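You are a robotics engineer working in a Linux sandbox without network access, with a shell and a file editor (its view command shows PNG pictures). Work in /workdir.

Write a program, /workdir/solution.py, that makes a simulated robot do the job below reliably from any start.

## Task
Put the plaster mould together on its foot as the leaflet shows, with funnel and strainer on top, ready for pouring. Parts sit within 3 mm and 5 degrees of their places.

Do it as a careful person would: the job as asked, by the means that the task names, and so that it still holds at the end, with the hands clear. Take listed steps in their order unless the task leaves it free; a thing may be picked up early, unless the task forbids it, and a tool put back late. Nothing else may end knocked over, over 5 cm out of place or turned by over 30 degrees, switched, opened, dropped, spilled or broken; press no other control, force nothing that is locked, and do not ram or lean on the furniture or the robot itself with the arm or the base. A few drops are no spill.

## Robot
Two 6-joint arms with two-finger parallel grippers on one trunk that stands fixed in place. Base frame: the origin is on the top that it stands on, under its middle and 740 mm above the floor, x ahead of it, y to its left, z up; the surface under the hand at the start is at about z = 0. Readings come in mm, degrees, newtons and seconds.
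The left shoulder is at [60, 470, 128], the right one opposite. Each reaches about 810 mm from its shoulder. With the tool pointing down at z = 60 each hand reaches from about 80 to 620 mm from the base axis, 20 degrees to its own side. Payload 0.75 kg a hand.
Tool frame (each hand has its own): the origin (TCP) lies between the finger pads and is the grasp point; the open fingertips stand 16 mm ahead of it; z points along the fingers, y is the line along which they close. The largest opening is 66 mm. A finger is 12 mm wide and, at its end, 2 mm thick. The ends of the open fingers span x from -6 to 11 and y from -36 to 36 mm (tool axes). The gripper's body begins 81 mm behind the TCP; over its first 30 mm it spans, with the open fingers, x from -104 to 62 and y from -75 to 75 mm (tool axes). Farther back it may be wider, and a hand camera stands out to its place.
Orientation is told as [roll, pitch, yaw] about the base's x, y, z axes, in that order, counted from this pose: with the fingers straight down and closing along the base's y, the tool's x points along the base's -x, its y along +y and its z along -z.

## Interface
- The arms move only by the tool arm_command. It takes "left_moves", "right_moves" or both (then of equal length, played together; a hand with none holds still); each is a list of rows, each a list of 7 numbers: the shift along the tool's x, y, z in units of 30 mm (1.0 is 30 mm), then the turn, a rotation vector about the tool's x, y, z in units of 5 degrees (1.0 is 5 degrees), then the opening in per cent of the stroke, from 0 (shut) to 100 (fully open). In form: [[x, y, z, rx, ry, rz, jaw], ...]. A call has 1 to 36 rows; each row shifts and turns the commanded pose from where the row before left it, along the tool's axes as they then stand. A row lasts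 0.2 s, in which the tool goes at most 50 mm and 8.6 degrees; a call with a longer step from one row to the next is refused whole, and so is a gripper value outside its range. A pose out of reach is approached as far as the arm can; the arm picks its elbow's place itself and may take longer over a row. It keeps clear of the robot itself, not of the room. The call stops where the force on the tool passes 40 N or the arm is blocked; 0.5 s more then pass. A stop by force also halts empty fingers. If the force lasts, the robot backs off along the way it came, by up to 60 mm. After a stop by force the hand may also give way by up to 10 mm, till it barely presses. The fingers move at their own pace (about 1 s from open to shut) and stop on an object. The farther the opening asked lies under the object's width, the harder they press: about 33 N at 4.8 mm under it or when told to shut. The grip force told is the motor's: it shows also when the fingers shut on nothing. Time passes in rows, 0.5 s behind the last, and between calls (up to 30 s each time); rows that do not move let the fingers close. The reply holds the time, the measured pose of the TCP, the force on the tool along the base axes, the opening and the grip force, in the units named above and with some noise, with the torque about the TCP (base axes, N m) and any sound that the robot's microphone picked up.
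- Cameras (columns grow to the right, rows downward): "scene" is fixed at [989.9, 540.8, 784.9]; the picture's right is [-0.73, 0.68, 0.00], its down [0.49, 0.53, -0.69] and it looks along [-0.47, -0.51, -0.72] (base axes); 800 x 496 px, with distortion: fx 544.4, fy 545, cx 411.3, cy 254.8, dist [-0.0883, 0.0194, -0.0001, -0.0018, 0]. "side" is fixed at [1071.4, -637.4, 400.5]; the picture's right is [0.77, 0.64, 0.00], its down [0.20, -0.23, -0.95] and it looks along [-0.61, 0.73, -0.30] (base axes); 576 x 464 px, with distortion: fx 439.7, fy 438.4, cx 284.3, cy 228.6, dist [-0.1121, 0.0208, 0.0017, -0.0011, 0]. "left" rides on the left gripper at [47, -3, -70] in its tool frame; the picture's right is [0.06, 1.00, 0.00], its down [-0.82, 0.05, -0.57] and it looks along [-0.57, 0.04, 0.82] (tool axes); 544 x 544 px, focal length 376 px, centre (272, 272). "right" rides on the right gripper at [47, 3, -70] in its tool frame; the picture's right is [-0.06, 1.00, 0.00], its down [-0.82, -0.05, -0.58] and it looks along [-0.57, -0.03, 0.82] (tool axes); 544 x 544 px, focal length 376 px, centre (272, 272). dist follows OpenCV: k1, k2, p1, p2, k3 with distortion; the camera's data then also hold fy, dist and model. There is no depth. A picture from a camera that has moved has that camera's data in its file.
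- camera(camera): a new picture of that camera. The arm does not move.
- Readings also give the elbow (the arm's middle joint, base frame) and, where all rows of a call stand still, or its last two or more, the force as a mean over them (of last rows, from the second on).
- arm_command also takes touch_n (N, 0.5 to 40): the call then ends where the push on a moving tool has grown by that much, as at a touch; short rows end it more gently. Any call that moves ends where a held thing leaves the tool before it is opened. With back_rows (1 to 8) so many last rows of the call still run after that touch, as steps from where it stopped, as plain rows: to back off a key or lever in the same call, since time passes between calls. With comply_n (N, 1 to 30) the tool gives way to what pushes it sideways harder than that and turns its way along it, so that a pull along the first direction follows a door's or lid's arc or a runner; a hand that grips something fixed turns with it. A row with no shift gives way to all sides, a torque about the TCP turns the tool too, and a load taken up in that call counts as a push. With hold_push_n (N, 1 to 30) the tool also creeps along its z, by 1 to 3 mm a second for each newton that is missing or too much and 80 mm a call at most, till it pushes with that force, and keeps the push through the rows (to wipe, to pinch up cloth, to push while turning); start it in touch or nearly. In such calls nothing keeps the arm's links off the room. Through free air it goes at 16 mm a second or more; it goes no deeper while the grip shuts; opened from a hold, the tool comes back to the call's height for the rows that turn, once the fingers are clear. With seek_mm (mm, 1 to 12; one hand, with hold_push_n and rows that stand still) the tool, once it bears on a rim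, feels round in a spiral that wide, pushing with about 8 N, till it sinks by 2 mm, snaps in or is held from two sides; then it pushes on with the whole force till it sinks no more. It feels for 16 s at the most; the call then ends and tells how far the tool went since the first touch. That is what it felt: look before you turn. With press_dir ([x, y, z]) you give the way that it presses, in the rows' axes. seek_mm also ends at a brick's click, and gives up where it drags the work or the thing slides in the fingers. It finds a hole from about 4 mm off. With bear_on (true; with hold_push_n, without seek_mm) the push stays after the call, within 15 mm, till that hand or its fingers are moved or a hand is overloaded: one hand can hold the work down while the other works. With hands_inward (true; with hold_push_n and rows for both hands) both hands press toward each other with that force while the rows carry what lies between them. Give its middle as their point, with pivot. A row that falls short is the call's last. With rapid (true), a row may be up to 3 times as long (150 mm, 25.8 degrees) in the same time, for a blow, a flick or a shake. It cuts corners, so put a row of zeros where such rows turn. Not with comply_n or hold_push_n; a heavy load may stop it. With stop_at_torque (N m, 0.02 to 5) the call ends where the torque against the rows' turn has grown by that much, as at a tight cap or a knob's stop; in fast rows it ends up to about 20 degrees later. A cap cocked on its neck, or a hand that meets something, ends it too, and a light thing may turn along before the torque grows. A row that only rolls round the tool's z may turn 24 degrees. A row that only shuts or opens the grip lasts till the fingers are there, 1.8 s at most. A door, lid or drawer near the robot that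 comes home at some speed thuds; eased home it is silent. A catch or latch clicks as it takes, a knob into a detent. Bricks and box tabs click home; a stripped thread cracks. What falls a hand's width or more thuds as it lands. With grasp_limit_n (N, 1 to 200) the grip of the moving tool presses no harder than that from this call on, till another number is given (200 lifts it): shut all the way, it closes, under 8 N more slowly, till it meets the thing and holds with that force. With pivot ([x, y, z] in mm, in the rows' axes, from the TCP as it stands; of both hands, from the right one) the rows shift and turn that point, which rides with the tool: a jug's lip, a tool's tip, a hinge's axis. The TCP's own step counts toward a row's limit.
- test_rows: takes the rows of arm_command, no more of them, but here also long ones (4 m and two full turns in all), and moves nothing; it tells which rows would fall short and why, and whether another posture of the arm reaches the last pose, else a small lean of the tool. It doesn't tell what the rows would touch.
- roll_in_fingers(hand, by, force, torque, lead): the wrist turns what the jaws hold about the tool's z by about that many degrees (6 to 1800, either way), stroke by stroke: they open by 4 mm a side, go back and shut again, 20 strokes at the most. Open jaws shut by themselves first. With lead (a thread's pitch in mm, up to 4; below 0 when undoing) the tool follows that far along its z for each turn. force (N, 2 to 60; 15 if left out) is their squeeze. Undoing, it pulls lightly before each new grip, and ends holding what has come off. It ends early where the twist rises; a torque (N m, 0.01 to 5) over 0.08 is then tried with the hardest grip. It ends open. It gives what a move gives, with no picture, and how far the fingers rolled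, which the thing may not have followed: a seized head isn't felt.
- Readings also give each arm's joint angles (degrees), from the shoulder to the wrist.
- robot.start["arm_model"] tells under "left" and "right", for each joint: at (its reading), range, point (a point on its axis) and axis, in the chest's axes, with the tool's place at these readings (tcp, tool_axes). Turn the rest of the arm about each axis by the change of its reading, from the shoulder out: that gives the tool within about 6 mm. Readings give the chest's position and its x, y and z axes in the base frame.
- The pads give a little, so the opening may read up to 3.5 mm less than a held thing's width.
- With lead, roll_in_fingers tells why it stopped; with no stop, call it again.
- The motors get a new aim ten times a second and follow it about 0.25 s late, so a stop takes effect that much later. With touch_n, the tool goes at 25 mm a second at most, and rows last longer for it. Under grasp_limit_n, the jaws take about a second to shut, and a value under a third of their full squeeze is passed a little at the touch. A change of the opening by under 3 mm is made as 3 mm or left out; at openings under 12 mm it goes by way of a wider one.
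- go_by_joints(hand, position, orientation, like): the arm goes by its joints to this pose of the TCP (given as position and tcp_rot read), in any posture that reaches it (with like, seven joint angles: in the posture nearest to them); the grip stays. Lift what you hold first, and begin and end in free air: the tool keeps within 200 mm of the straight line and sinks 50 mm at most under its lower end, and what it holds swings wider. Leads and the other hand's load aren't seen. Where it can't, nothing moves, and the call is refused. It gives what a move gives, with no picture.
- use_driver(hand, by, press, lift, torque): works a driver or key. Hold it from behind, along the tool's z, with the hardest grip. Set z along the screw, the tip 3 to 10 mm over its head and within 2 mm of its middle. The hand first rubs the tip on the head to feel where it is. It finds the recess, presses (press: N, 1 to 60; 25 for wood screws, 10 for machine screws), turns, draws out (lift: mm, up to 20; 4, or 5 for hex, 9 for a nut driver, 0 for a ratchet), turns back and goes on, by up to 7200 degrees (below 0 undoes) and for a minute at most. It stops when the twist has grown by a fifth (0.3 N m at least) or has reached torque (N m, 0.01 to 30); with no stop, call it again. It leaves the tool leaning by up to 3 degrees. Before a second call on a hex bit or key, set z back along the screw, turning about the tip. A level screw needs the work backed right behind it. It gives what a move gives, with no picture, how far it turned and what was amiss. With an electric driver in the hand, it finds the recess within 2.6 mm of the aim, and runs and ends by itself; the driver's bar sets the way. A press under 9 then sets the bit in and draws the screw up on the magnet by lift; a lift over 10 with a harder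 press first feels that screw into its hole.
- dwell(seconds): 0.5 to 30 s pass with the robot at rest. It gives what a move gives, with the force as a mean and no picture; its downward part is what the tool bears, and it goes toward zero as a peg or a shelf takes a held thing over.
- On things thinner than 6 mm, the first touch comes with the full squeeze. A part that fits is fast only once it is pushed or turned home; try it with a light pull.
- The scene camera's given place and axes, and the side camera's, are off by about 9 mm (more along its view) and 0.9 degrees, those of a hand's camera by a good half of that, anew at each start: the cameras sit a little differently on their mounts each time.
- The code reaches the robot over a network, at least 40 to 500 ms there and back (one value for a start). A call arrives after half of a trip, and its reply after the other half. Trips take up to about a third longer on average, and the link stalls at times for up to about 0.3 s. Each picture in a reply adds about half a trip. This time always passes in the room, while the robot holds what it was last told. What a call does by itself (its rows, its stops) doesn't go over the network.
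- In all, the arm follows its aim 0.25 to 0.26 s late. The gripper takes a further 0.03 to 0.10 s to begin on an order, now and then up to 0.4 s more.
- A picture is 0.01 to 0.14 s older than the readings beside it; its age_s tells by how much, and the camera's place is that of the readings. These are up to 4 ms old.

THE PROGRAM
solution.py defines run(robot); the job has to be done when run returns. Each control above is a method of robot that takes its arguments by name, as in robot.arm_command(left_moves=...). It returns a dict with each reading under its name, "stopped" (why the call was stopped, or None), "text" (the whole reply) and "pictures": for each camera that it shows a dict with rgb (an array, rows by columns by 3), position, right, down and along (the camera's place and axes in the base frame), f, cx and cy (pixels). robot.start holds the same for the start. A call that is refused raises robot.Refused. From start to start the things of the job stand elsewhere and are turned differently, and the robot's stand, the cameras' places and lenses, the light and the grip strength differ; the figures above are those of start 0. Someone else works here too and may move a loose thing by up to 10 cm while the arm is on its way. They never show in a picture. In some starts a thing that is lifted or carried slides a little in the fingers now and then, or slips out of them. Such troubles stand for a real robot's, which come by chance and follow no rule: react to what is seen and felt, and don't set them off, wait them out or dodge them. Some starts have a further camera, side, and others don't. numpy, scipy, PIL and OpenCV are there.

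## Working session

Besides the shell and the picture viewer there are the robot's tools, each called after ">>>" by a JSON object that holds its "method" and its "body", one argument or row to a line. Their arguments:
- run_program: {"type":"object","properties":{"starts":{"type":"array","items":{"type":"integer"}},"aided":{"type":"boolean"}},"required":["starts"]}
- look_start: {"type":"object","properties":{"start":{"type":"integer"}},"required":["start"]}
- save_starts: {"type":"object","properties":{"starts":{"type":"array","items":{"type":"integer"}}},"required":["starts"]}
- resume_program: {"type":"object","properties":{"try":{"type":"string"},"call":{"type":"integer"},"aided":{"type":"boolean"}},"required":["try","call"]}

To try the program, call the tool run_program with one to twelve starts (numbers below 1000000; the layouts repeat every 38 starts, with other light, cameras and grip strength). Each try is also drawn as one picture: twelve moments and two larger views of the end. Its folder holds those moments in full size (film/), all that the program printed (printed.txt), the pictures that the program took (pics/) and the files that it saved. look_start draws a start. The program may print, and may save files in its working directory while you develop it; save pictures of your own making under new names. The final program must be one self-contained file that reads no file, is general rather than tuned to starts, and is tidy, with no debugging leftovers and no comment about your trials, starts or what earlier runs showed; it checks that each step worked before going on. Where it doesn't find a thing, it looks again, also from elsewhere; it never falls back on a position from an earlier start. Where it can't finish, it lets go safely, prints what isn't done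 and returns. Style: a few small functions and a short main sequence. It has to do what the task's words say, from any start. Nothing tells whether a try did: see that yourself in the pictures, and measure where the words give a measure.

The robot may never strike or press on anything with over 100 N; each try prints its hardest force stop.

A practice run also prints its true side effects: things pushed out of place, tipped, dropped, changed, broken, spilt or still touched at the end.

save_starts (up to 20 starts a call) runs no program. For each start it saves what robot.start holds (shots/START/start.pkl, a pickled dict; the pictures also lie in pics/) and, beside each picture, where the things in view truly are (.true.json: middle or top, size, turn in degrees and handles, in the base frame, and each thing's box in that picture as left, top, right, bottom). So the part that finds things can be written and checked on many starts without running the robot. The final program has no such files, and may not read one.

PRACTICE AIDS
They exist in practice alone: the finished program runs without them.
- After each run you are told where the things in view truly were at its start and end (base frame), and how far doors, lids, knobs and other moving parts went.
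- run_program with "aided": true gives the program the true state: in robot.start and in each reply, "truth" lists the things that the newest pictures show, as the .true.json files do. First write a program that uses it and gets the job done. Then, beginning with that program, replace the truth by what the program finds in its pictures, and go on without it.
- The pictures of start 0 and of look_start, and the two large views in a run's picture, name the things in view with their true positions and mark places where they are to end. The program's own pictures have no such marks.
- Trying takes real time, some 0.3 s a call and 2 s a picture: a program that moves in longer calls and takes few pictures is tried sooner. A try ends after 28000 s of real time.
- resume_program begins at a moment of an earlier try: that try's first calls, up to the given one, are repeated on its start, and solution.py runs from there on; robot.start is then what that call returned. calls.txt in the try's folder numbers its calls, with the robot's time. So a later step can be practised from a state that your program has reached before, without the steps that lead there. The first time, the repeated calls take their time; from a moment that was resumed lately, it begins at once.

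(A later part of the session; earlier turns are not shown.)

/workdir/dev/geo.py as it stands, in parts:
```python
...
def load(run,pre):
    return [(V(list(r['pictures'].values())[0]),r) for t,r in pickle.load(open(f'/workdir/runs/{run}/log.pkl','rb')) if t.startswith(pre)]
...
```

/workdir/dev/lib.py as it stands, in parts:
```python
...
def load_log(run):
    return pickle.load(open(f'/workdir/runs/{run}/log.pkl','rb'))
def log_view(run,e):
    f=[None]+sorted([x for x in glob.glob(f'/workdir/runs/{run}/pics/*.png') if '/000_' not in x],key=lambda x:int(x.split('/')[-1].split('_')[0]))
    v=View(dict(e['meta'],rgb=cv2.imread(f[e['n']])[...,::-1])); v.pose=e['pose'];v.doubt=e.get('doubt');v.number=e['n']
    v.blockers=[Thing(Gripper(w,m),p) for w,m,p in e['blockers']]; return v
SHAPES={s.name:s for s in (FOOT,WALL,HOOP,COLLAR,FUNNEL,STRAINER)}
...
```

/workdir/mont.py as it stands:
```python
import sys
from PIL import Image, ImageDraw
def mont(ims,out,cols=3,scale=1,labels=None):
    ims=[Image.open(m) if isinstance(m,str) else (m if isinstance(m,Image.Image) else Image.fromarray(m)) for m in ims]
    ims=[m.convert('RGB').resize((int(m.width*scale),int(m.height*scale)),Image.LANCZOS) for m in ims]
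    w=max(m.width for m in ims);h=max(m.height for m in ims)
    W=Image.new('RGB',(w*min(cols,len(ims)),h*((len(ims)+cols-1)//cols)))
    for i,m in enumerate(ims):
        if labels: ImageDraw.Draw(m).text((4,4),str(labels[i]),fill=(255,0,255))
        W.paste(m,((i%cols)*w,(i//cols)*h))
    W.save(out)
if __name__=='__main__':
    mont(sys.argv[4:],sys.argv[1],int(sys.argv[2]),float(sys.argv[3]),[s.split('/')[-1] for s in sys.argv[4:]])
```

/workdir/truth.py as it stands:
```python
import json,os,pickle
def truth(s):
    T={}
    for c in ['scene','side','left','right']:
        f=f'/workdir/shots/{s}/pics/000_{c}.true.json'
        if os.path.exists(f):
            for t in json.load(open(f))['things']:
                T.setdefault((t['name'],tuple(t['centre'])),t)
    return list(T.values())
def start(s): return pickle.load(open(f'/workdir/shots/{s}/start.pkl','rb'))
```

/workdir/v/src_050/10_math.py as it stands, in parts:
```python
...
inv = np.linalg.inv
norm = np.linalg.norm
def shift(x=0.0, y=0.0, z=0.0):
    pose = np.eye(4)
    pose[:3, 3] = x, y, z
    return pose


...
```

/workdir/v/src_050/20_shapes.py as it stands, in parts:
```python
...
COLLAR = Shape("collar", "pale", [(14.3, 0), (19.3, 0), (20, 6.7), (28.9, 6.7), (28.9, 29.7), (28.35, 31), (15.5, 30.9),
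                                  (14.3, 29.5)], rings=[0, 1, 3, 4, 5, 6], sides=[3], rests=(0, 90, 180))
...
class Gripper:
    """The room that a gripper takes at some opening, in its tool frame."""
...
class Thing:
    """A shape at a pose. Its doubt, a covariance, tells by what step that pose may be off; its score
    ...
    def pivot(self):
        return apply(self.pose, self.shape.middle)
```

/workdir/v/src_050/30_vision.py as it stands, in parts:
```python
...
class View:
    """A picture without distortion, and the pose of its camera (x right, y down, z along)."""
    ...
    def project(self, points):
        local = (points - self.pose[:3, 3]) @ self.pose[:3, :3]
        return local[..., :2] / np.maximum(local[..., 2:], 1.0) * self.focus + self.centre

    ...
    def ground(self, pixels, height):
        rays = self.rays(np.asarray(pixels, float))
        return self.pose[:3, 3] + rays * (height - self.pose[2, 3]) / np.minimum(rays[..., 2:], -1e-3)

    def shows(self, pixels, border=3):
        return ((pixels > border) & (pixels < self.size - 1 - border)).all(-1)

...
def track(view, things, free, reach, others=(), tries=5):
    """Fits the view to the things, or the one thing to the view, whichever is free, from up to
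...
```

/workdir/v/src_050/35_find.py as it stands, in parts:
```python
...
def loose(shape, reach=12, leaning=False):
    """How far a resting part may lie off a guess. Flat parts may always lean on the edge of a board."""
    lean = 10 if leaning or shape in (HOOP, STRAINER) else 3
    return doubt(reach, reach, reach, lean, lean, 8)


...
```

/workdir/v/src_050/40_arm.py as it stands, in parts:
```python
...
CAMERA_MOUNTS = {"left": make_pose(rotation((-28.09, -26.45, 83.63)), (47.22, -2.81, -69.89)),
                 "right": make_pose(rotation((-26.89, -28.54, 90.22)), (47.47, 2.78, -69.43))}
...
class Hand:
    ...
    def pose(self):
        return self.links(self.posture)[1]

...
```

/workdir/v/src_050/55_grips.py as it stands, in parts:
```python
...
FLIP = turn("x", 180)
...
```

View /workdir/v/m.png

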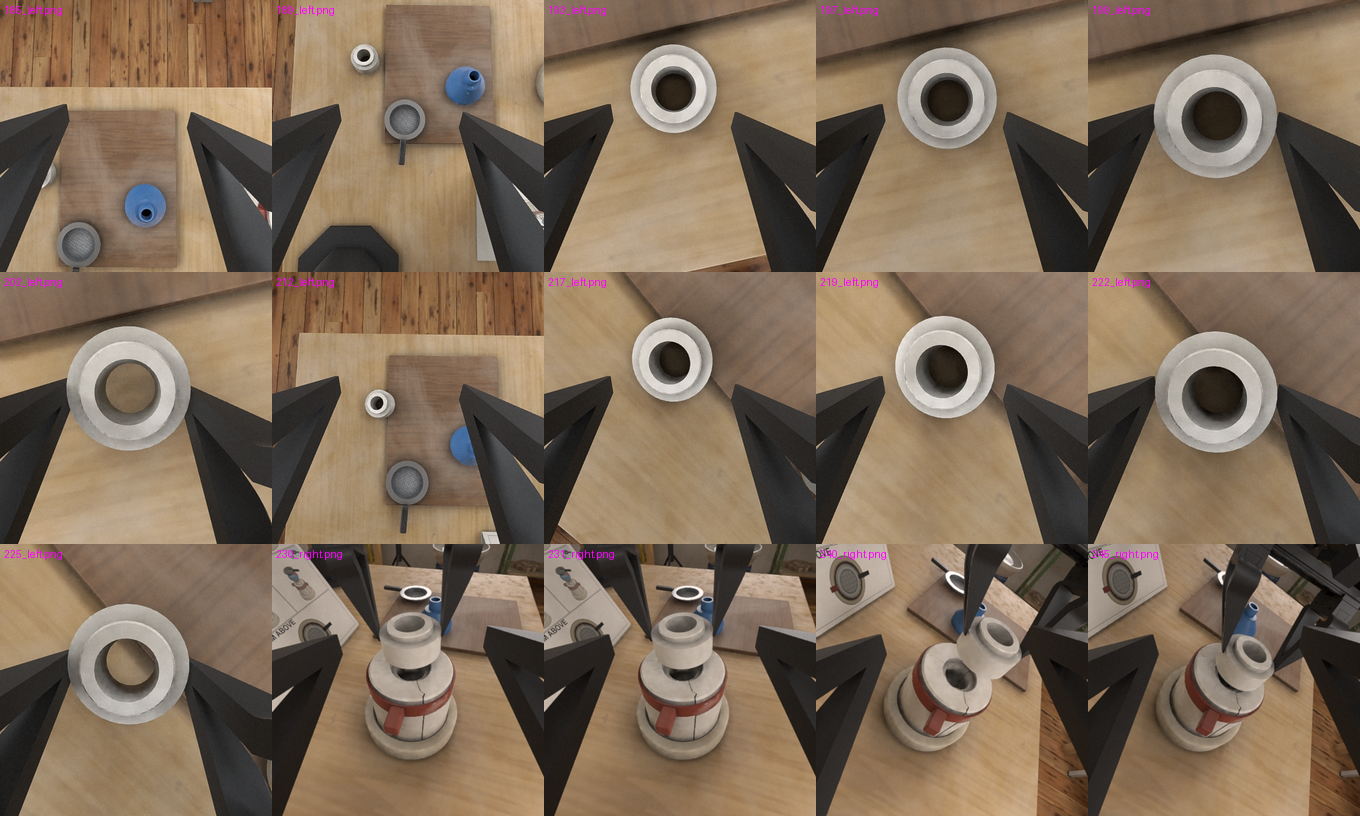

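```bash
cd /workdir && cat src/30_vision.py src/35_find.py
```

```text
# ---------------------------------------------------------------- fitting shapes to pictures

EDGE_VARIANCE = 2.0


class View:
    """A picture without distortion, and the pose of its camera (x right, y down, z along)."""

    def __init__(self, picture):
        self.rgb = np.ascontiguousarray(picture["rgb"])
        self.focus = np.array([picture["f"], picture.get("fy", picture["f"])], float)
        self.centre = np.array([picture["cx"], picture["cy"]]) - 0.5
        if "dist" in picture:
            lens = np.array([[self.focus[0], 0, self.centre[0]], [0, self.focus[1], self.centre[1]], [0, 0, 1]])
            self.rgb = cv2.undistort(self.rgb, lens, np.array(picture["dist"], float))
        left, _, right = np.linalg.svd(np.column_stack([picture[axis] for axis in ("right", "down", "along")]))
        self.pose = make_pose(left @ right, picture["position"])
        self.size = np.array(self.rgb.shape[1::-1])
        self.smooth = cv2.GaussianBlur(self.rgb.astype(np.float32), (0, 0), 0.75)
        self.grain = max(0.5, float(np.median(abs(np.diff(self.smooth, axis=1)))))
        self.blockers, self.cache = [], {}
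        self.expected = self.slope = self.doubt = self.doubt_left = None
        self.grid = self.free = self.in_area = self.masks = self.purple = self.wood = self.table = self.board = None

    @property
    def pivot(self):
        return self.pose[:3, 3]

    def project(self, points):
        local = (points - self.pose[:3, 3]) @ self.pose[:3, :3]
        return local[..., :2] / np.maximum(local[..., 2:], 1.0) * self.focus + self.centre

    def rays(self, pixels):
        return np.insert((pixels - self.centre) / self.focus, 2, 1.0, axis=-1) @ self.pose[:3, :3].T

    def ground(self, pixels, height):
        rays = self.rays(np.asarray(pixels, float))
        return self.pose[:3, 3] + rays * (height - self.pose[2, 3]) / np.minimum(rays[..., 2:], -1e-3)

    def shows(self, pixels, border=3):
        return ((pixels > border) & (pixels < self.size - 1 - border)).all(-1)

    def trace(self, pose, edges):
        """Where edges at this pose lie in the picture, and the picture's directions across them."""
        pixels = self.project(apply(pose, edges[:, :3]))
        along = self.project(apply(pose, edges[:, :3] + 0.1 * edges[:, 3:])) - pixels
        return pixels, unit(along)[:, ::-1] * [-1, 1]

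    def sample(self, pixels, across, offsets, sideways=0.0):
        spots = (pixels + across[:, ::-1] * [-sideways, sideways])[:, None] + across[:, None] * offsets[:, None]
        spots = spots.astype(np.float32)
        return cv2.remap(self.smooth, spots[..., 0], spots[..., 1], cv2.INTER_CUBIC, borderMode=cv2.BORDER_REPLICATE)

    def steps_across(self, pixels, across, span):
        """The offsets at which the colour steps, within span of each pixel, and how clearly (0 to 1)."""
        offsets = np.arange(-span - 1, span + 1.1, 0.5)
        colours = sum(self.sample(pixels, across, offsets, sideways) for sideways in (-1.3, 0, 1.3)) / 3
        slope = norm(colours[:, 2:] - colours[:, :-2], axis=2) / 1.73
        where, strength = peaks(slope, offsets[1:-1])
        return where, np.clip((strength - 1.5 * self.grain) / (5 + 2 * self.grain), 0, 3) ** 0.5


def peaks(curves, offsets):
    """The refined place and the height of each local maximum; the height is 0 elsewhere."""
    before, here, after = curves[:, :-2], curves[:, 1:-1], curves[:, 2:]
    fine = 0.5 * (before - after) / np.minimum(before - 2 * here + after, -1e-6)
    return (offsets[1:-1] + np.clip(fine, -0.5, 0.5) * (offsets[1] - offsets[0]),
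            np.where((here > before) & (here >= after), here, 0))


def hidden(points, eye, blockers):
    """Which of the points the blockers hide from the eye."""
    result = np.zeros(len(points), bool)
    for blocker in blockers:
        shape, local = blocker.shape, inv(blocker.pose)
        starts, end = apply(local, points), apply(local, eye)
        ways = unit(end - starts)
        nearest = ((shape.middle - starts) * ways).sum(1)
        half = np.sqrt(np.maximum(shape.radius ** 2 - ((shape.middle - starts) ** 2).sum(1) + nearest ** 2, 0))
        first, last = np.maximum(nearest - half, 0.8), np.minimum(nearest + half, norm(end - starts, axis=1) - 8)
        test = np.flatnonzero((last > first) & ~result)
        if len(test):
            along = np.linspace(first[test], last[test], 110, axis=1, dtype=np.float32)[..., None]
            spots = starts[test, None].astype(np.float32) + ways[test, None].astype(np.float32) * along
            result[test] = shape.contains(spots).any(1)
    return result


def grippers_in(view):
    return [Thing(blocker.shape, view.pose @ blocker.pose) for blocker in view.blockers]


def visible_edges(view, thing, others=(), every=1):
    eye = view.pose[:3, 3]
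    edges = thing.shape.edges(apply(inv(thing.pose), eye))[::every]
    points = apply(thing.pose, edges[:, :3])
    not_end_on = abs(((edges[:, 3:] @ thing.pose[:3, :3].T) * unit(eye - points)).sum(1)) < 0.93
    keep = not_end_on & view.shows(view.project(points))
    blockers = [thing] + [other for other in others if other is not thing] + grippers_in(view)
    return edges[keep][~hidden(points[keep], eye, blockers)]


def edge_equations(view, thing, edges, span):
    """The colour steps near each edge point, and how the point moves in the picture with a
    small shift of the thing or a turn of it about the origin."""
    pixels, across = view.trace(thing.pose, edges)
    points = apply(thing.pose, edges[:, :3])
    local = (points - view.pose[:3, 3]) @ view.pose[:3, :3]
    pull = across * view.focus / local[:, 2:]
    pull = np.column_stack([pull, -(pull * local[:, :2]).sum(1) / local[:, 2]]) @ view.pose[:3, :3].T
    where, clear = view.steps_across(pixels, across, span)
    return points, pull, where, clear * view.shows(pixels)[:, None]


def adjust(views, things, spans, free, priors=None, edges=None, others=()):
    """Moves the free ones of the views and things till the edges lie on the pictures, looking spans
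    pixels far, round by round. Each thing's score becomes the share of its edges that were found.
    Gives the doubt that is left."""
    priors = priors or [item.pose for item in free]
    edges = edges or [[visible_edges(view, thing, [*things, *others]) for thing in things] for view in views]
    pairs = [(v, t, e) for v, row in zip(views, edges) for t, e in zip(things, row) if len(e) > 5]
    stiffness = EDGE_VARIANCE * inv(block_diag(*[item.doubt for item in free]))
    for thing in things:
        thing.score, thing.seen = 0.0, 0
    if not pairs:
        return EDGE_VARIANCE * inv(stiffness)
    for span in spans:
        blocks = []
        for view, thing, seen in pairs:
            points, pull, where, clear = edge_equations(view, thing, seen, span)
            signs = [(item is thing) - (item is view) for item in free]
            slope = np.hstack([sign * np.hstack([pull, np.radians(np.cross(points - item.pivot, pull))])
                               for sign, item in zip(signs, free)])
            blocks.append((slope, where, clear, np.full(len(points), things.index(thing))))
        slope, where, clear, owner = (np.concatenate(column) for column in zip(*blocks))
        drift = np.concatenate([step_between(prior, item.pose, item.pivot) for prior, item in zip(priors, free)])
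        step, rows = np.zeros(len(drift)), np.arange(len(slope))
        for width in np.array([0.6, 0.45, 0.33, 0.25]) * span:
            misses = where - (slope @ step)[:, None]
            best = (clear / (1 + (misses / (1.5 * width)) ** 2)).argmax(1)
            miss, found = misses[rows, best], np.minimum(clear[rows, best], 1)
            weighted = slope.T * (found / (1 + (miss / width) ** 2) ** 2 / max(1.0, width) ** 2)
            step = np.linalg.solve(weighted @ slope + stiffness, weighted @ where[rows, best] - stiffness @ drift)
        for k, item in enumerate(free):
            item.pose = nudged(item.pose, step[6 * k:6 * k + 6], item.pivot)
    for k, thing in enumerate(things):
        thing.seen = (owner == k).sum()
        thing.score = float((found * np.exp(-miss ** 2))[owner == k].sum() / max(30, thing.seen))
    return EDGE_VARIANCE * inv(weighted @ slope + stiffness)


def edge_maps(view):
    """For each of eight directions, how clearly the colour steps that way at each pixel."""
    if "edges" not in view.cache:
        blurred = cv2.GaussianBlur(view.smooth, (0, 0), 0.8)
        dx, dy = cv2.Sobel(blurred, -1, 1, 0) / 8, cv2.Sobel(blurred, -1, 0, 1) / 8
        total = np.sqrt((dx ** 2 + dy ** 2).mean(2)) + 1e-6
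        clear = np.clip((total - view.grain) / (4 + view.grain), 0, 1.5) ** 0.7
        maps = [np.sqrt(((dx * np.cos(a) + dy * np.sin(a)) ** 2).mean(2)) / total for a in np.arange(8) * np.pi / 8]
        view.cache["edges"] = [(clear * share ** 6).astype(np.float32) for share in maps]
    return view.cache["edges"]


def sum_of_shifts(maps, pixels, reach):
    """The mean of maps[k] at pixels[k] + shift, for all shifts up to reach."""
    total = np.zeros((2 * reach + 1, 2 * reach + 1), np.float32)
    for layer, (x, y) in zip(maps, np.round(pixels).astype(int) - reach):
        window = layer[max(y, 0):max(y + 2 * reach + 1, 0), max(x, 0):max(x + 2 * reach + 1, 0)]
        total[max(-y, 0):max(-y, 0) + window.shape[0], max(-x, 0):max(-x, 0) + window.shape[1]] += window
    return total / max(len(pixels), 1)


def edge_shifts(view, maps, things, edges, reach):
    """How well the things' edges lie on the picture, for all shifts up to reach."""
    pixels, across = (np.vstack(x) for x in zip(*[view.trace(t.pose, e) for t, e in zip(things, edges)]))
    directions = np.round(np.arctan2(across[:, 1], across[:, 0]) * 8 / np.pi).astype(int) % 8
    return sum_of_shifts([maps[k] for k in directions], pixels, reach)


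def sideways_step(view, point, pixels):
    """The shift that moves a point by so many pixels in the picture."""
    depth = (point - view.pose[:3, 3]) @ view.pose[:3, 2]
    return view.pose[:3, :2] @ (pixels / view.focus * depth)


def steps_within(limit, spacing):
    return np.arange(-int(limit / spacing), int(limit / spacing) + 1) * spacing


def turned_poses(thing, pose):
    """The pose, and others spun or tipped from it as far as the thing's doubt makes likely."""
    tip, _, spin = np.sqrt(thing.doubt.diagonal()[3:])
    spun = [pose @ turn("z", angle) for angle in steps_within(1.6 * spin * bool(thing.shape.spin), 4)]
    tips = [np.r_[0, 0, 0, apply(turn("z", way), (1.5 * tip, 0, 0))] for way in range(0, 360 * (tip > 6), 60)]
    return spun + [nudged(pose, step, apply(pose, thing.shape.middle)) for step in tips]


def track(view, things, free, reach, others=(), tries=5):
    """Fits the view to the things, or the one thing to the view, whichever is free, from up to
    reach mm off. Gives the share of the edges that were found."""
    prior, sign = free.pose, -1 if free is view else 1
    edges = [visible_edges(view, thing, [*things, *others]) for thing in things]
    counts = np.array([len(seen) for seen in edges])
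    if counts.sum() < 20:
        return 0.0
    centre = np.vstack([apply(t.pose, e[:, :3]) for t, e in zip(things, edges)]).mean(0)
    distance, guesses = norm(centre - view.pivot), []
    pixels = int(min(110, reach * view.focus[0] / distance) + 2)
    for depth in steps_within(min(reach, 24), distance / 25):
        for turned in [prior] if free is view else turned_poses(free, prior):
            free.pose = shift(*(depth * unit(centre - view.pivot))) @ turned
            scores = edge_shifts(view, edge_maps(view), things, [seen[::2] for seen in edges], pixels)
            _, best, _, place = cv2.minMaxLoc(cv2.GaussianBlur(scores, (0, 0), 1.5))
            guesses.append((best, shift(*sign * sideways_step(view, centre, np.subtract(place, pixels))) @ free.pose))
    results, guesses = [], [pose for _, pose in sorted(guesses, key=lambda guess: -guess[0])[:tries]]
    for free.pose, spans in [(prior, (4, 3, 2))] + [(pose, (9, 6, 4, 3, 2)) for pose in (prior, *guesses)]:
        adjust([view], things, spans, [free], [prior], [edges])
        results.append((counts @ [thing.score for thing in things], free.pose))
    free.pose = max(results, key=lambda result: result[0])[1]
    view.doubt_left = adjust([view], things, (4, 3, 2, 2), [free], [prior], others=others)
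    return counts @ [thing.score for thing in things] / counts.sum()


FINGER_EDGES = [((8.85, 2.19, 15), (13.93, 12.88, -10)), ((-0.37, -0.09, 15.8), (7.13, -0.09, 15.8)),
                ((-1.87, 0.1, 14), (-16.01, 4.04, -25))]


def fit_mount(view, mount, width):
    """The camera's true pose in the tool frame, from the outline of the dark fingers in its picture."""
    sides = [np.vstack([line(*np.add(ends, (0, width / 2, 0)) * (1, side, 1), 1.0) for ends in FINGER_EDGES])
             for side in (-1, 1)]
    cores = np.repeat([(4, -width / 2 - 2, 0), (4, width / 2 + 2, 0)], len(sides[0]), axis=0)
    edges, fingers, stiffness = np.vstack(sides), Thing(None, np.eye(4)), np.array([4, 4, 6, 0.4, 0.4, 0.4]) ** -2
    view.pose, rows = mount, np.arange(len(edges))
    for span in (50, 35, 25, 15, 10, 6, 4, 3):
        pixels, across = view.trace(fingers.pose, edges)
        outward = np.sign(((pixels - view.project(cores)) * across).sum(1))[:, None]
        offsets = np.arange(-span - 3, span + 3.1, 0.5)
        grey = view.sample(pixels, across * outward, offsets).mean(2)
        where, rise = peaks((grey[:, 7:-5] - grey[:, 5:-7]) * (grey[:, :-12] < 90), offsets[6:-6])
        best = (rise * np.exp(-0.5 * (where / span) ** 2)).argmax(1)
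        target, found = where[rows, best], (rise[rows, best] > 4) & view.shows(pixels)
        points, pull = edge_equations(view, fingers, edges, 1)[:2]
        slope = -outward * np.hstack([pull, np.radians(np.cross(points - view.pose[:3, 3], pull))])
        drift, step = step_between(mount, view.pose, view.pose[:3, 3]), np.zeros(6)
        for _ in range(5):
            weight = found / ((span / 5) ** 2 + (target - slope @ step) ** 2)
            step = np.linalg.solve((slope.T * weight) @ slope + np.diag(stiffness),
                                   (slope.T * weight) @ target - stiffness * drift)
        view.pose = nudged(view.pose, step, view.pose[:3, 3])
    return view.pose


# ---------------------------------------------------------------- finding parts on the table

WORK_AREA = np.array([[200, -660], [720, 660]])
BOARD_TOP = 10
LEAFLET_HALF_WIDTH, LEAFLET_HEIGHT, LEAFLET_LEAN = 210, 265, 0.51
LEAFLET_GUESSES = np.array([shift(x, y) @ turn("z", yaw) for x in range(220, 321, 4) for y in range(-180, 181, 6)
                            for yaw in (-3, 0, 3)])
TIPS = [turn("y", angle) for angle in (0, -40, -20, 20, 40)] + [turn("x", angle) for angle in (-20, 20)]


def loose(shape, reach=12, leaning=False):
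    """How far a resting part may lie off a guess. Flat parts may always lean on the edge of a board."""
    lean = 10 if leaning or shape in (HOOP, STRAINER) else 3
    return doubt(reach, reach, reach, lean, lean, 8)


def grown(mask, pixels):
    return cv2.dilate(mask.astype(np.uint8), cv2.getStructuringElement(cv2.MORPH_ELLIPSE, (2 * pixels + 1,) * 2)) > 0


def closed(mask, pixels):
    return ~grown(~grown(mask, pixels), pixels)


def on_card(y, z):
    """Points of the leaflet, which leans back from its lower edge, in its own frame."""
    return np.stack(np.broadcast_arrays(-LEAFLET_LEAN * np.asarray(z), y, z), -1).reshape(-1, 3)


def leaflet_votes(view):
    """For each guess at the leaflet's pose, how well its outline parts pale card from wood."""
    signs, votes = np.pad(view.masks["pale"] * 1.0 - view.wood, 1), 0
    for side in (-1, 1):
        edge, half = on_card(np.linspace(-200, 200, 30), 0), LEAFLET_HALF_WIDTH - 6 * side
        outline = np.vstack([edge - (6 * side, 0, 0), on_card([[-half], [half]], np.linspace(15, 120, 12))])
        points = outline @ LEAFLET_GUESSES[:, :3, :3].transpose(0, 2, 1) + LEAFLET_GUESSES[:, None, :3, 3]
        columns, rows = np.clip(view.project(points) + 1.5, 0, view.size + 1).astype(int).T
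        votes += side * signs[rows, columns].sum(0)
    return votes


def enlarged(view, coarse):
    return cv2.resize(coarse.astype(np.uint8), view.size, interpolation=cv2.INTER_NEAREST) > 0


def mark_colours(view):
    """Marks the pixels that are clear of the fingers, those of them that are paler, bluer or redder
    than the wood, and the wood."""
    view.grid = np.stack(np.meshgrid(*(np.arange(4, size, 8) for size in view.size)), -1)
    ground = view.ground(view.grid, 20)
    covered = grown(hidden(ground.reshape(-1, 3), view.pivot, grippers_in(view)).reshape(ground.shape[:2]), 1)
    view.free = enlarged(view, ~covered)
    view.in_area = enlarged(view, ((ground[..., :2] > WORK_AREA[0]) & (ground[..., :2] < WORK_AREA[1])).all(-1))
    log = np.log(cv2.GaussianBlur(view.smooth, (0, 0), 1) + 5)
    sample = view.free & view.in_area & enlarged(view, ground[..., 0] > 300)
    blue, red = (tint - np.median(tint[sample]) for tint in (log[..., 2] - log[..., 0], log[..., 0] - log[..., 1]))
    masks = {"pale": (blue > 0.135) & (blue < 0.62), "blue": blue > 0.62, "red": red > 0.27}
    view.masks = {colour: mask & view.free for colour, mask in masks.items()}
    view.wood = view.free & ~grown(masks["pale"] | masks["blue"] | masks["red"], 2)
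    view.purple = cv2.GaussianBlur(log @ (0.4, -1, 0.53), (0, 0), 2)


def mark_work_area(view, leaflet):
    """Narrows the marks to the work area beside the leaflet, and tells the table's wood from a board's."""
    eye, rays = apply(inv(leaflet), view.pivot), view.rays(view.grid) @ leaflet[:3, :3]
    normal = np.array([1, 0, LEAFLET_LEAN])
    hits = eye - rays * (eye @ normal / np.minimum(rays @ normal, -1e-3))[..., None]
    view.free &= view.in_area & enlarged(view, (abs(hits[..., 1]) > LEAFLET_HALF_WIDTH + 24) | (hits[..., 2] < -8))
    view.masks = {colour: mask & view.free for colour, mask in view.masks.items()}
    wood = view.wood & view.free
    view.table = wood & (view.purple < np.percentile(view.purple[wood], 25) + 0.045)
    view.board = wood & ~view.table


def silhouette(view, thing):
    pixels = view.project(apply(thing.pose, thing.shape.skin))
    mask = np.zeros(view.rgb.shape[:2], bool)
    mask[tuple(np.round(pixels[view.shows(pixels, 0)]).astype(int).T[::-1])] = True
    return closed(mask, 3)


def in_plain_view(view, thing, share=0.9):
    pixels = view.project(apply(thing.pose, thing.shape.skin))
    return view.shows(pixels).all() and view.free[tuple(pixels.astype(int).T[::-1])].mean() > share


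def resting_things(shape, floor=5, leaning=False):
    """The ways in which a shape may rest, or also lean. The score of each tells how likely it is."""
    for rank, rest in enumerate(shape.rests):
        for tip in TIPS if leaning else TIPS[:1]:
            pose, tipped = shape.grounded(tip @ rest), tip is not TIPS[0]
            for yaw in range(0, (shape.spin or 1) if abs(pose[2, 2]) > 0.99 else 360, 18):
                thing = Thing(shape, shift(z=floor) @ turn("z", yaw) @ pose, loose(shape, leaning=tipped))
                thing.score = 1 - 0.1 * rank - 0.06 * tipped
                yield thing


def explain(view, maps, seed, blob, guesses, known):
    """Which of the guesses, once fitted, best explains a blob of colour round a pixel, and how well."""
    rough = []
    for thing in map(copy.copy, guesses):
        thing.pose = shift(*(view.ground(seed, thing.pivot[2]) - thing.pivot)) @ thing.pose
        edges = visible_edges(view, thing, known, every=2)
        if len(edges) > 30:
            reach = int(45 * view.focus[0] / norm(thing.pivot - view.pivot))
            _, best, _, place = cv2.minMaxLoc(edge_shifts(view, maps, [thing], [edges], reach))
            middle = view.ground(view.project(thing.pivot) + place - reach, thing.pivot[2])
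            thing.pose = shift(*(middle - thing.pivot)) @ thing.pose
            rough.append((best * overlap(view, thing, blob), thing.score, thing))
    fitted = [(likely * track(view, [thing], thing, 6, known, tries=2) * overlap(view, thing, blob), thing)
              for _, likely, thing in sorted(rough, key=lambda guess: -guess[0])[:8 + len(rough) // 40]]
    return max([(0.0, None), *fitted], key=lambda result: result[0])


def overlap(view, thing, blob):
    """How well a thing and a blob of its colour cover each other."""
    shown, mask = silhouette(view, thing) & view.free, view.masks[thing.shape.colour]
    covered = grown(shown, 2)[blob & mask].mean() if (blob & mask).any() else 1
    return np.sqrt(grown(mask, 2)[shown].mean() * covered) if shown.any() else 0.0


def find_parts(view, guesses, known, share=0.9):
    """The parts like the guesses that are in plain view beside the known things."""
    found = []
    for colour, mask in view.masks.items():
        wanted = [guess for guess in guesses if guess.shape.colour == colour]
        near = grown(mask, 4) | ~view.free
        maps = [cv2.GaussianBlur(layer * near - 0.5 * ~near, (0, 0), 1.5) for layer in edge_maps(view)]
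        left = closed(mask, 50 if colour == "red" else 3)
        for thing in known:
            left &= ~grown(closed(silhouette(view, thing), 50), 6)
        for _ in range(8 if wanted else 0):
            _, depth, _, seed = cv2.minMaxLoc(cv2.distanceTransform(left.astype(np.uint8), cv2.DIST_L2, 3))
            if depth < 9:
                break
            blob = cv2.connectedComponents(left.astype(np.uint8))[1]
            blob = blob == blob[seed[::-1]]
            seed = np.clip(np.mean(np.nonzero(blob), 1)[::-1], np.subtract(seed, 30), np.add(seed, 30))
            merit, best = explain(view, maps, seed, blob, wanted, [*known, *found]) if mask[blob].any() else (0, None)
            if merit > 0.45 and in_plain_view(view, best, share):
                found.append(best)
                blob = grown(closed(silhouette(view, best), 50), 8)
            left &= ~blob
    return found


def unexplained(view, things):
    """The place of the largest patch of colour that is none of the things, if there is one."""
    left = closed(np.any(list(view.masks.values()), 0), 3)
    for thing in things:
        left &= ~grown(closed(silhouette(view, thing), 50), 18)
    _, depth, _, seed = cv2.minMaxLoc(cv2.distanceTransform(np.pad(left, 1).astype(np.uint8), cv2.DIST_L2, 3))
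    return [view.ground(seed, 20)] if depth > 10 else []


def find_leaning(view, shape, leaflet, known):
    """The parts of a shape that lean on something. Coloured ones also show against the leaflet."""
    if shape.colour != "pale":
        mark_colours(view)
        mark_work_area(view, shift(-80) @ leaflet)
    return find_parts(view, list(resting_things(shape, leaning=True)), known, 0.55)


def find_perched(view, shape, place, known):
    """The part of a shape, if any, that lies on the known things at about some place. Only such
    edges count as those things do not explain."""
    blank = np.zeros_like(view.free)
    explained = blank.copy()
    for thing in known:
        pixels = view.project(apply(thing.pose, visible_edges(view, thing, known)[:, :3]))
        explained[tuple(np.round(pixels).astype(int).T[::-1])] = True
    maps = [cv2.GaussianBlur(layer * ~grown(explained, 3), (0, 0), 1.5) for layer in edge_maps(view)]
    seed = view.project(place + UP * shape.middle[2])
    merit, best = explain(view, maps, seed, blank, resting_things(shape, place[2] + 5, True), known)
    if merit < 0.55 or not in_plain_view(view, best, 0.7):
        return []
    return [best] if edge_shifts(view, maps, [best], [visible_edges(view, best, known)], 0).max() > 0.15 else []


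def places_in(view, mask, spacing, outline):
    """The places of a grid on the table round which all points of the outline show in the mask."""
    places = np.mgrid[340:661:spacing, -560:561:spacing, 0:1].reshape(3, -1).T
    pixels = view.project(places[:, None] + outline)
    seen = view.shows(pixels).all(1)
    columns, rows = np.moveaxis(pixels[seen].astype(int), -1, 0)
    return {tuple(place) for place in places[seen][mask[rows, columns].mean(1) > 0.995]}


def bare_spots(view):
    """The places where the picture shows a hand's breadth of bare table."""
    return places_in(view, view.table, 20, np.vstack([ring(radius, 0, 180)[:, :3] for radius in (12, 30, 47)]))


def board_spots(view, old):
    """The places that a board covers, by the picture and the old ones that it does not show bare."""
    top = [(0, 0, BOARD_TOP)]
    return old - places_in(view, view.table, 10, top) | places_in(view, ~closed(~view.board, 6), 10, top)
```

```bash
cd /workdir/dev && cat > t77.py <<'E'
from lib import *
import json
OVER=shift(z=37.7)@FLIP
def both(view,thing,others,reach=6):
    out=[]
    for p in (thing.pose,thing.pose@OVER):
        t=Thing(COLLAR,p,loose(COLLAR,reach)); s=track(view,[t],t,reach,others); out.append((s,t.seen,t))
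    return out
if __name__=='__main__':
  res=[]
  for f in sorted(glob.glob('../runs/0[2-4]*/log.pkl')):
    run=f.split('/')[2]; L=load_log(run)
    for k,e in enumerate(L[:-1]):
        tr=[t for t in e['truth'] if t['name']=='pouring collar']; c=[t for t in L[k+1]['things'] if t[0]=='collar']
        if not tr or not c: continue
        flipped=tr[0]['tilt']>150
        if not flipped and (run[:3] not in('049','043') or tr[0]['tilt']>20): continue
        if any(t[0]=='funnel' and t[2] for t in e['things']) or any(t[3] or t[4] for t in e['things'] if t[0]!='collar'): continue
        th=Thing(COLLAR,c[0][1]); 
        if (th.pose[2,2]<0)!=flipped or norm(th.pivot-tr[0]['centre'])>20: continue
        try: v=log_view(run,e)
        except Exception: continue
        d=norm(th.pivot-v.pivot)
        if d>330 or not v.shows(v.project(th.pivot),30): continue
        others=[Thing(SHAPES[t[0]],t[1]) for t in e['things'] if t[0]!='collar']
        (a,na,_),(b,nb,_)=both(v,th,others)
        kind='built' if c[0][2] else 'held' if c[0][3] or c[0][4] else 'loose'
        res.append((flipped,kind,d,a,na,b,nb,run,e['n']))
  pickle.dump(res,open('/tmp/flip.pkl','wb'))
  for fl in (False,True):
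    for kind in ('loose','held','built'):
        R=np.array([r[2:7] for r in res if r[0]==fl and r[1]==kind and r[3]>0.3])
        if len(R): print('flipped',fl,kind,len(R),'true',np.percentile(R[:,1],[0,10,50]),'other-true',np.percentile(R[:,3]-R[:,1],[0,50,90,100]),'count ratio',np.percentile(R[:,3]*R[:,4]/(R[:,1]*R[:,2]),[0,50,90,100]))
E
time python t77.py
cat > t78.py <<'E'
from t77 import *
P='../runs/050_start515/pics/'
class R: pass
r=R(); r.start=start(515%38)
for n,w,guess in (('189_left',66,None),('193_left',66,0),('197_left',66,0),('199_left',66,0),('212_left',66,None),('217_left',66,0),('219_left',66,0),('222_left',66,0),('225_left',57,0),('256_left',66,1),('257_right',66,1),('253_right',66,1),('231_right',66,2)):
    m=json.load(open(P+n+'.json')); v=View(dict(m,rgb=cv2.imread(P+n+'.png')[...,::-1])); v.blockers=[Thing(Gripper(w,1.5),inv(CAMERA_MOUNTS[n.split('_')[1]]))]
    px={'189_left':(186,116),'193_left':(259,177),'197_left':(262,196),'199_left':(255,232),'212_left':(214,264),'217_left':(256,176),'219_left':(258,190),'222_left':(256,240),'225_left':(256,240),'256_left':(260,186),'257_right':(305,245),'253_right':(310,250),'231_right':(268,200)}[n]
    best=(0,None)
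    for z in {None:(5,20),0:(5,20,40),1:(115,125),2:(135,150)}[guess]:
        t=Thing(COLLAR,shift(*v.ground(px,z+8))@shift(z=-19),loose(COLLAR,20)); s=track(v,[t],t,20)
        if s>best[0]: best=(s,t)
    (a,na,ta),(b,nb,tb)=both(v,best[1],[])
    print(n,'upright %.2f (%d) flipped %.2f (%d) ratio %.2f'%(a,na,b,nb,b*nb/a/na),ta.pivot.round(),tb.pivot.round())
E
python t78.py
```

```text
flipped False loose 51 true [0.62 0.75 0.79] other-true [-0.35 -0.24  0.05  0.19] count ratio [0.44 0.58 0.96 1.03]
flipped False held 36 true [0.31 0.33 0.81] other-true [-0.55 -0.22  0.02  0.07] count ratio [0.41 0.87 1.16 1.49]
flipped False built 48 true [0.65 0.67 0.77] other-true [-0.32 -0.24 -0.19 -0.17] count ratio [0.44 0.71 0.88 0.96]
189_left upright 0.73 (238) flipped 0.72 (224) ratio 0.93 [525. 429.  15.] [525. 429.  19.]
193_left upright 0.70 (219) flipped 0.71 (158) ratio 0.73 [528. 449.   3.] [528. 450.   8.]
197_left upright 0.69 (219) flipped 0.70 (158) ratio 0.74 [528. 449.   4.] [528. 450.   9.]
199_left upright 0.67 (206) flipped 0.68 (151) ratio 0.75 [527. 449.   4.] [527. 449.   9.]
212_left upright 0.63 (231) flipped 0.60 (189) ratio 0.79 [551. 409.  25.] [551. 410.  28.]
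217_left upright 0.52 (219) flipped 0.44 (158) ratio 0.61 [546. 426.  13.] [546. 426.  18.]
219_left upright 0.50 (219) flipped 0.42 (158) ratio 0.61 [544. 426.  13.] [544. 428.  22.]
222_left upright 0.49 (219) flipped 0.55 (158) ratio 0.80 [541. 427. -14.] [541. 427. -11.]
225_left upright 0.54 (208) flipped 0.56 (153) ratio 0.76 [539. 429.   7.] [540. 429.  12.]
256_left upright 0.70 (219) flipped 0.71 (158) ratio 0.73 [470. -15. 120.] [470. -15. 125.]
257_right upright 0.50 (207) flipped 0.40 (233) ratio 0.90 [494.  34. 103.] [494.  36. 108.]
253_right upright 0.47 (208) flipped 0.41 (235) ratio 0.98 [494.  34. 106.] [495.  37. 109.]
231_right upright 0.52 (202) flipped 0.64 (221) ratio 1.36 [484. -16. 164.] [483. -16. 169.]
real	0m39.123s
user	0m37.210s
sys	0m1.609s
```

```bash
cd /workdir; ls; wc -l solution.py src/*; diff <(cat src/[1-9]*.py) solution.py | head; ls runs | tail -20
```

```text
__pycache__
b.sh
dev
mk.sh
mont.py
pics
runs
shots
show.sh
solution.py
src
start0
sum.sh
truth.py
v
  1870 solution.py
    87 src/10_math.py
   142 src/20_shapes.py
   253 src/30_vision.py
   199 src/35_find.py
   175 src/40_arm.py
   199 src/50_room.py
   259 src/55_grips.py
   187 src/60_look.py
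   160 src/70_skills.py
   209 src/90_main.py
  3740 total
049_start28
049_start3
049_start34
049_start37
049_start61
049_start64
049_start9
049_start99
050_start512
050_start513
050_start514
050_start515
050_start516
050_start517
050_start518
050_start519
050_start520
050_start521
050_start522
050_start523
```

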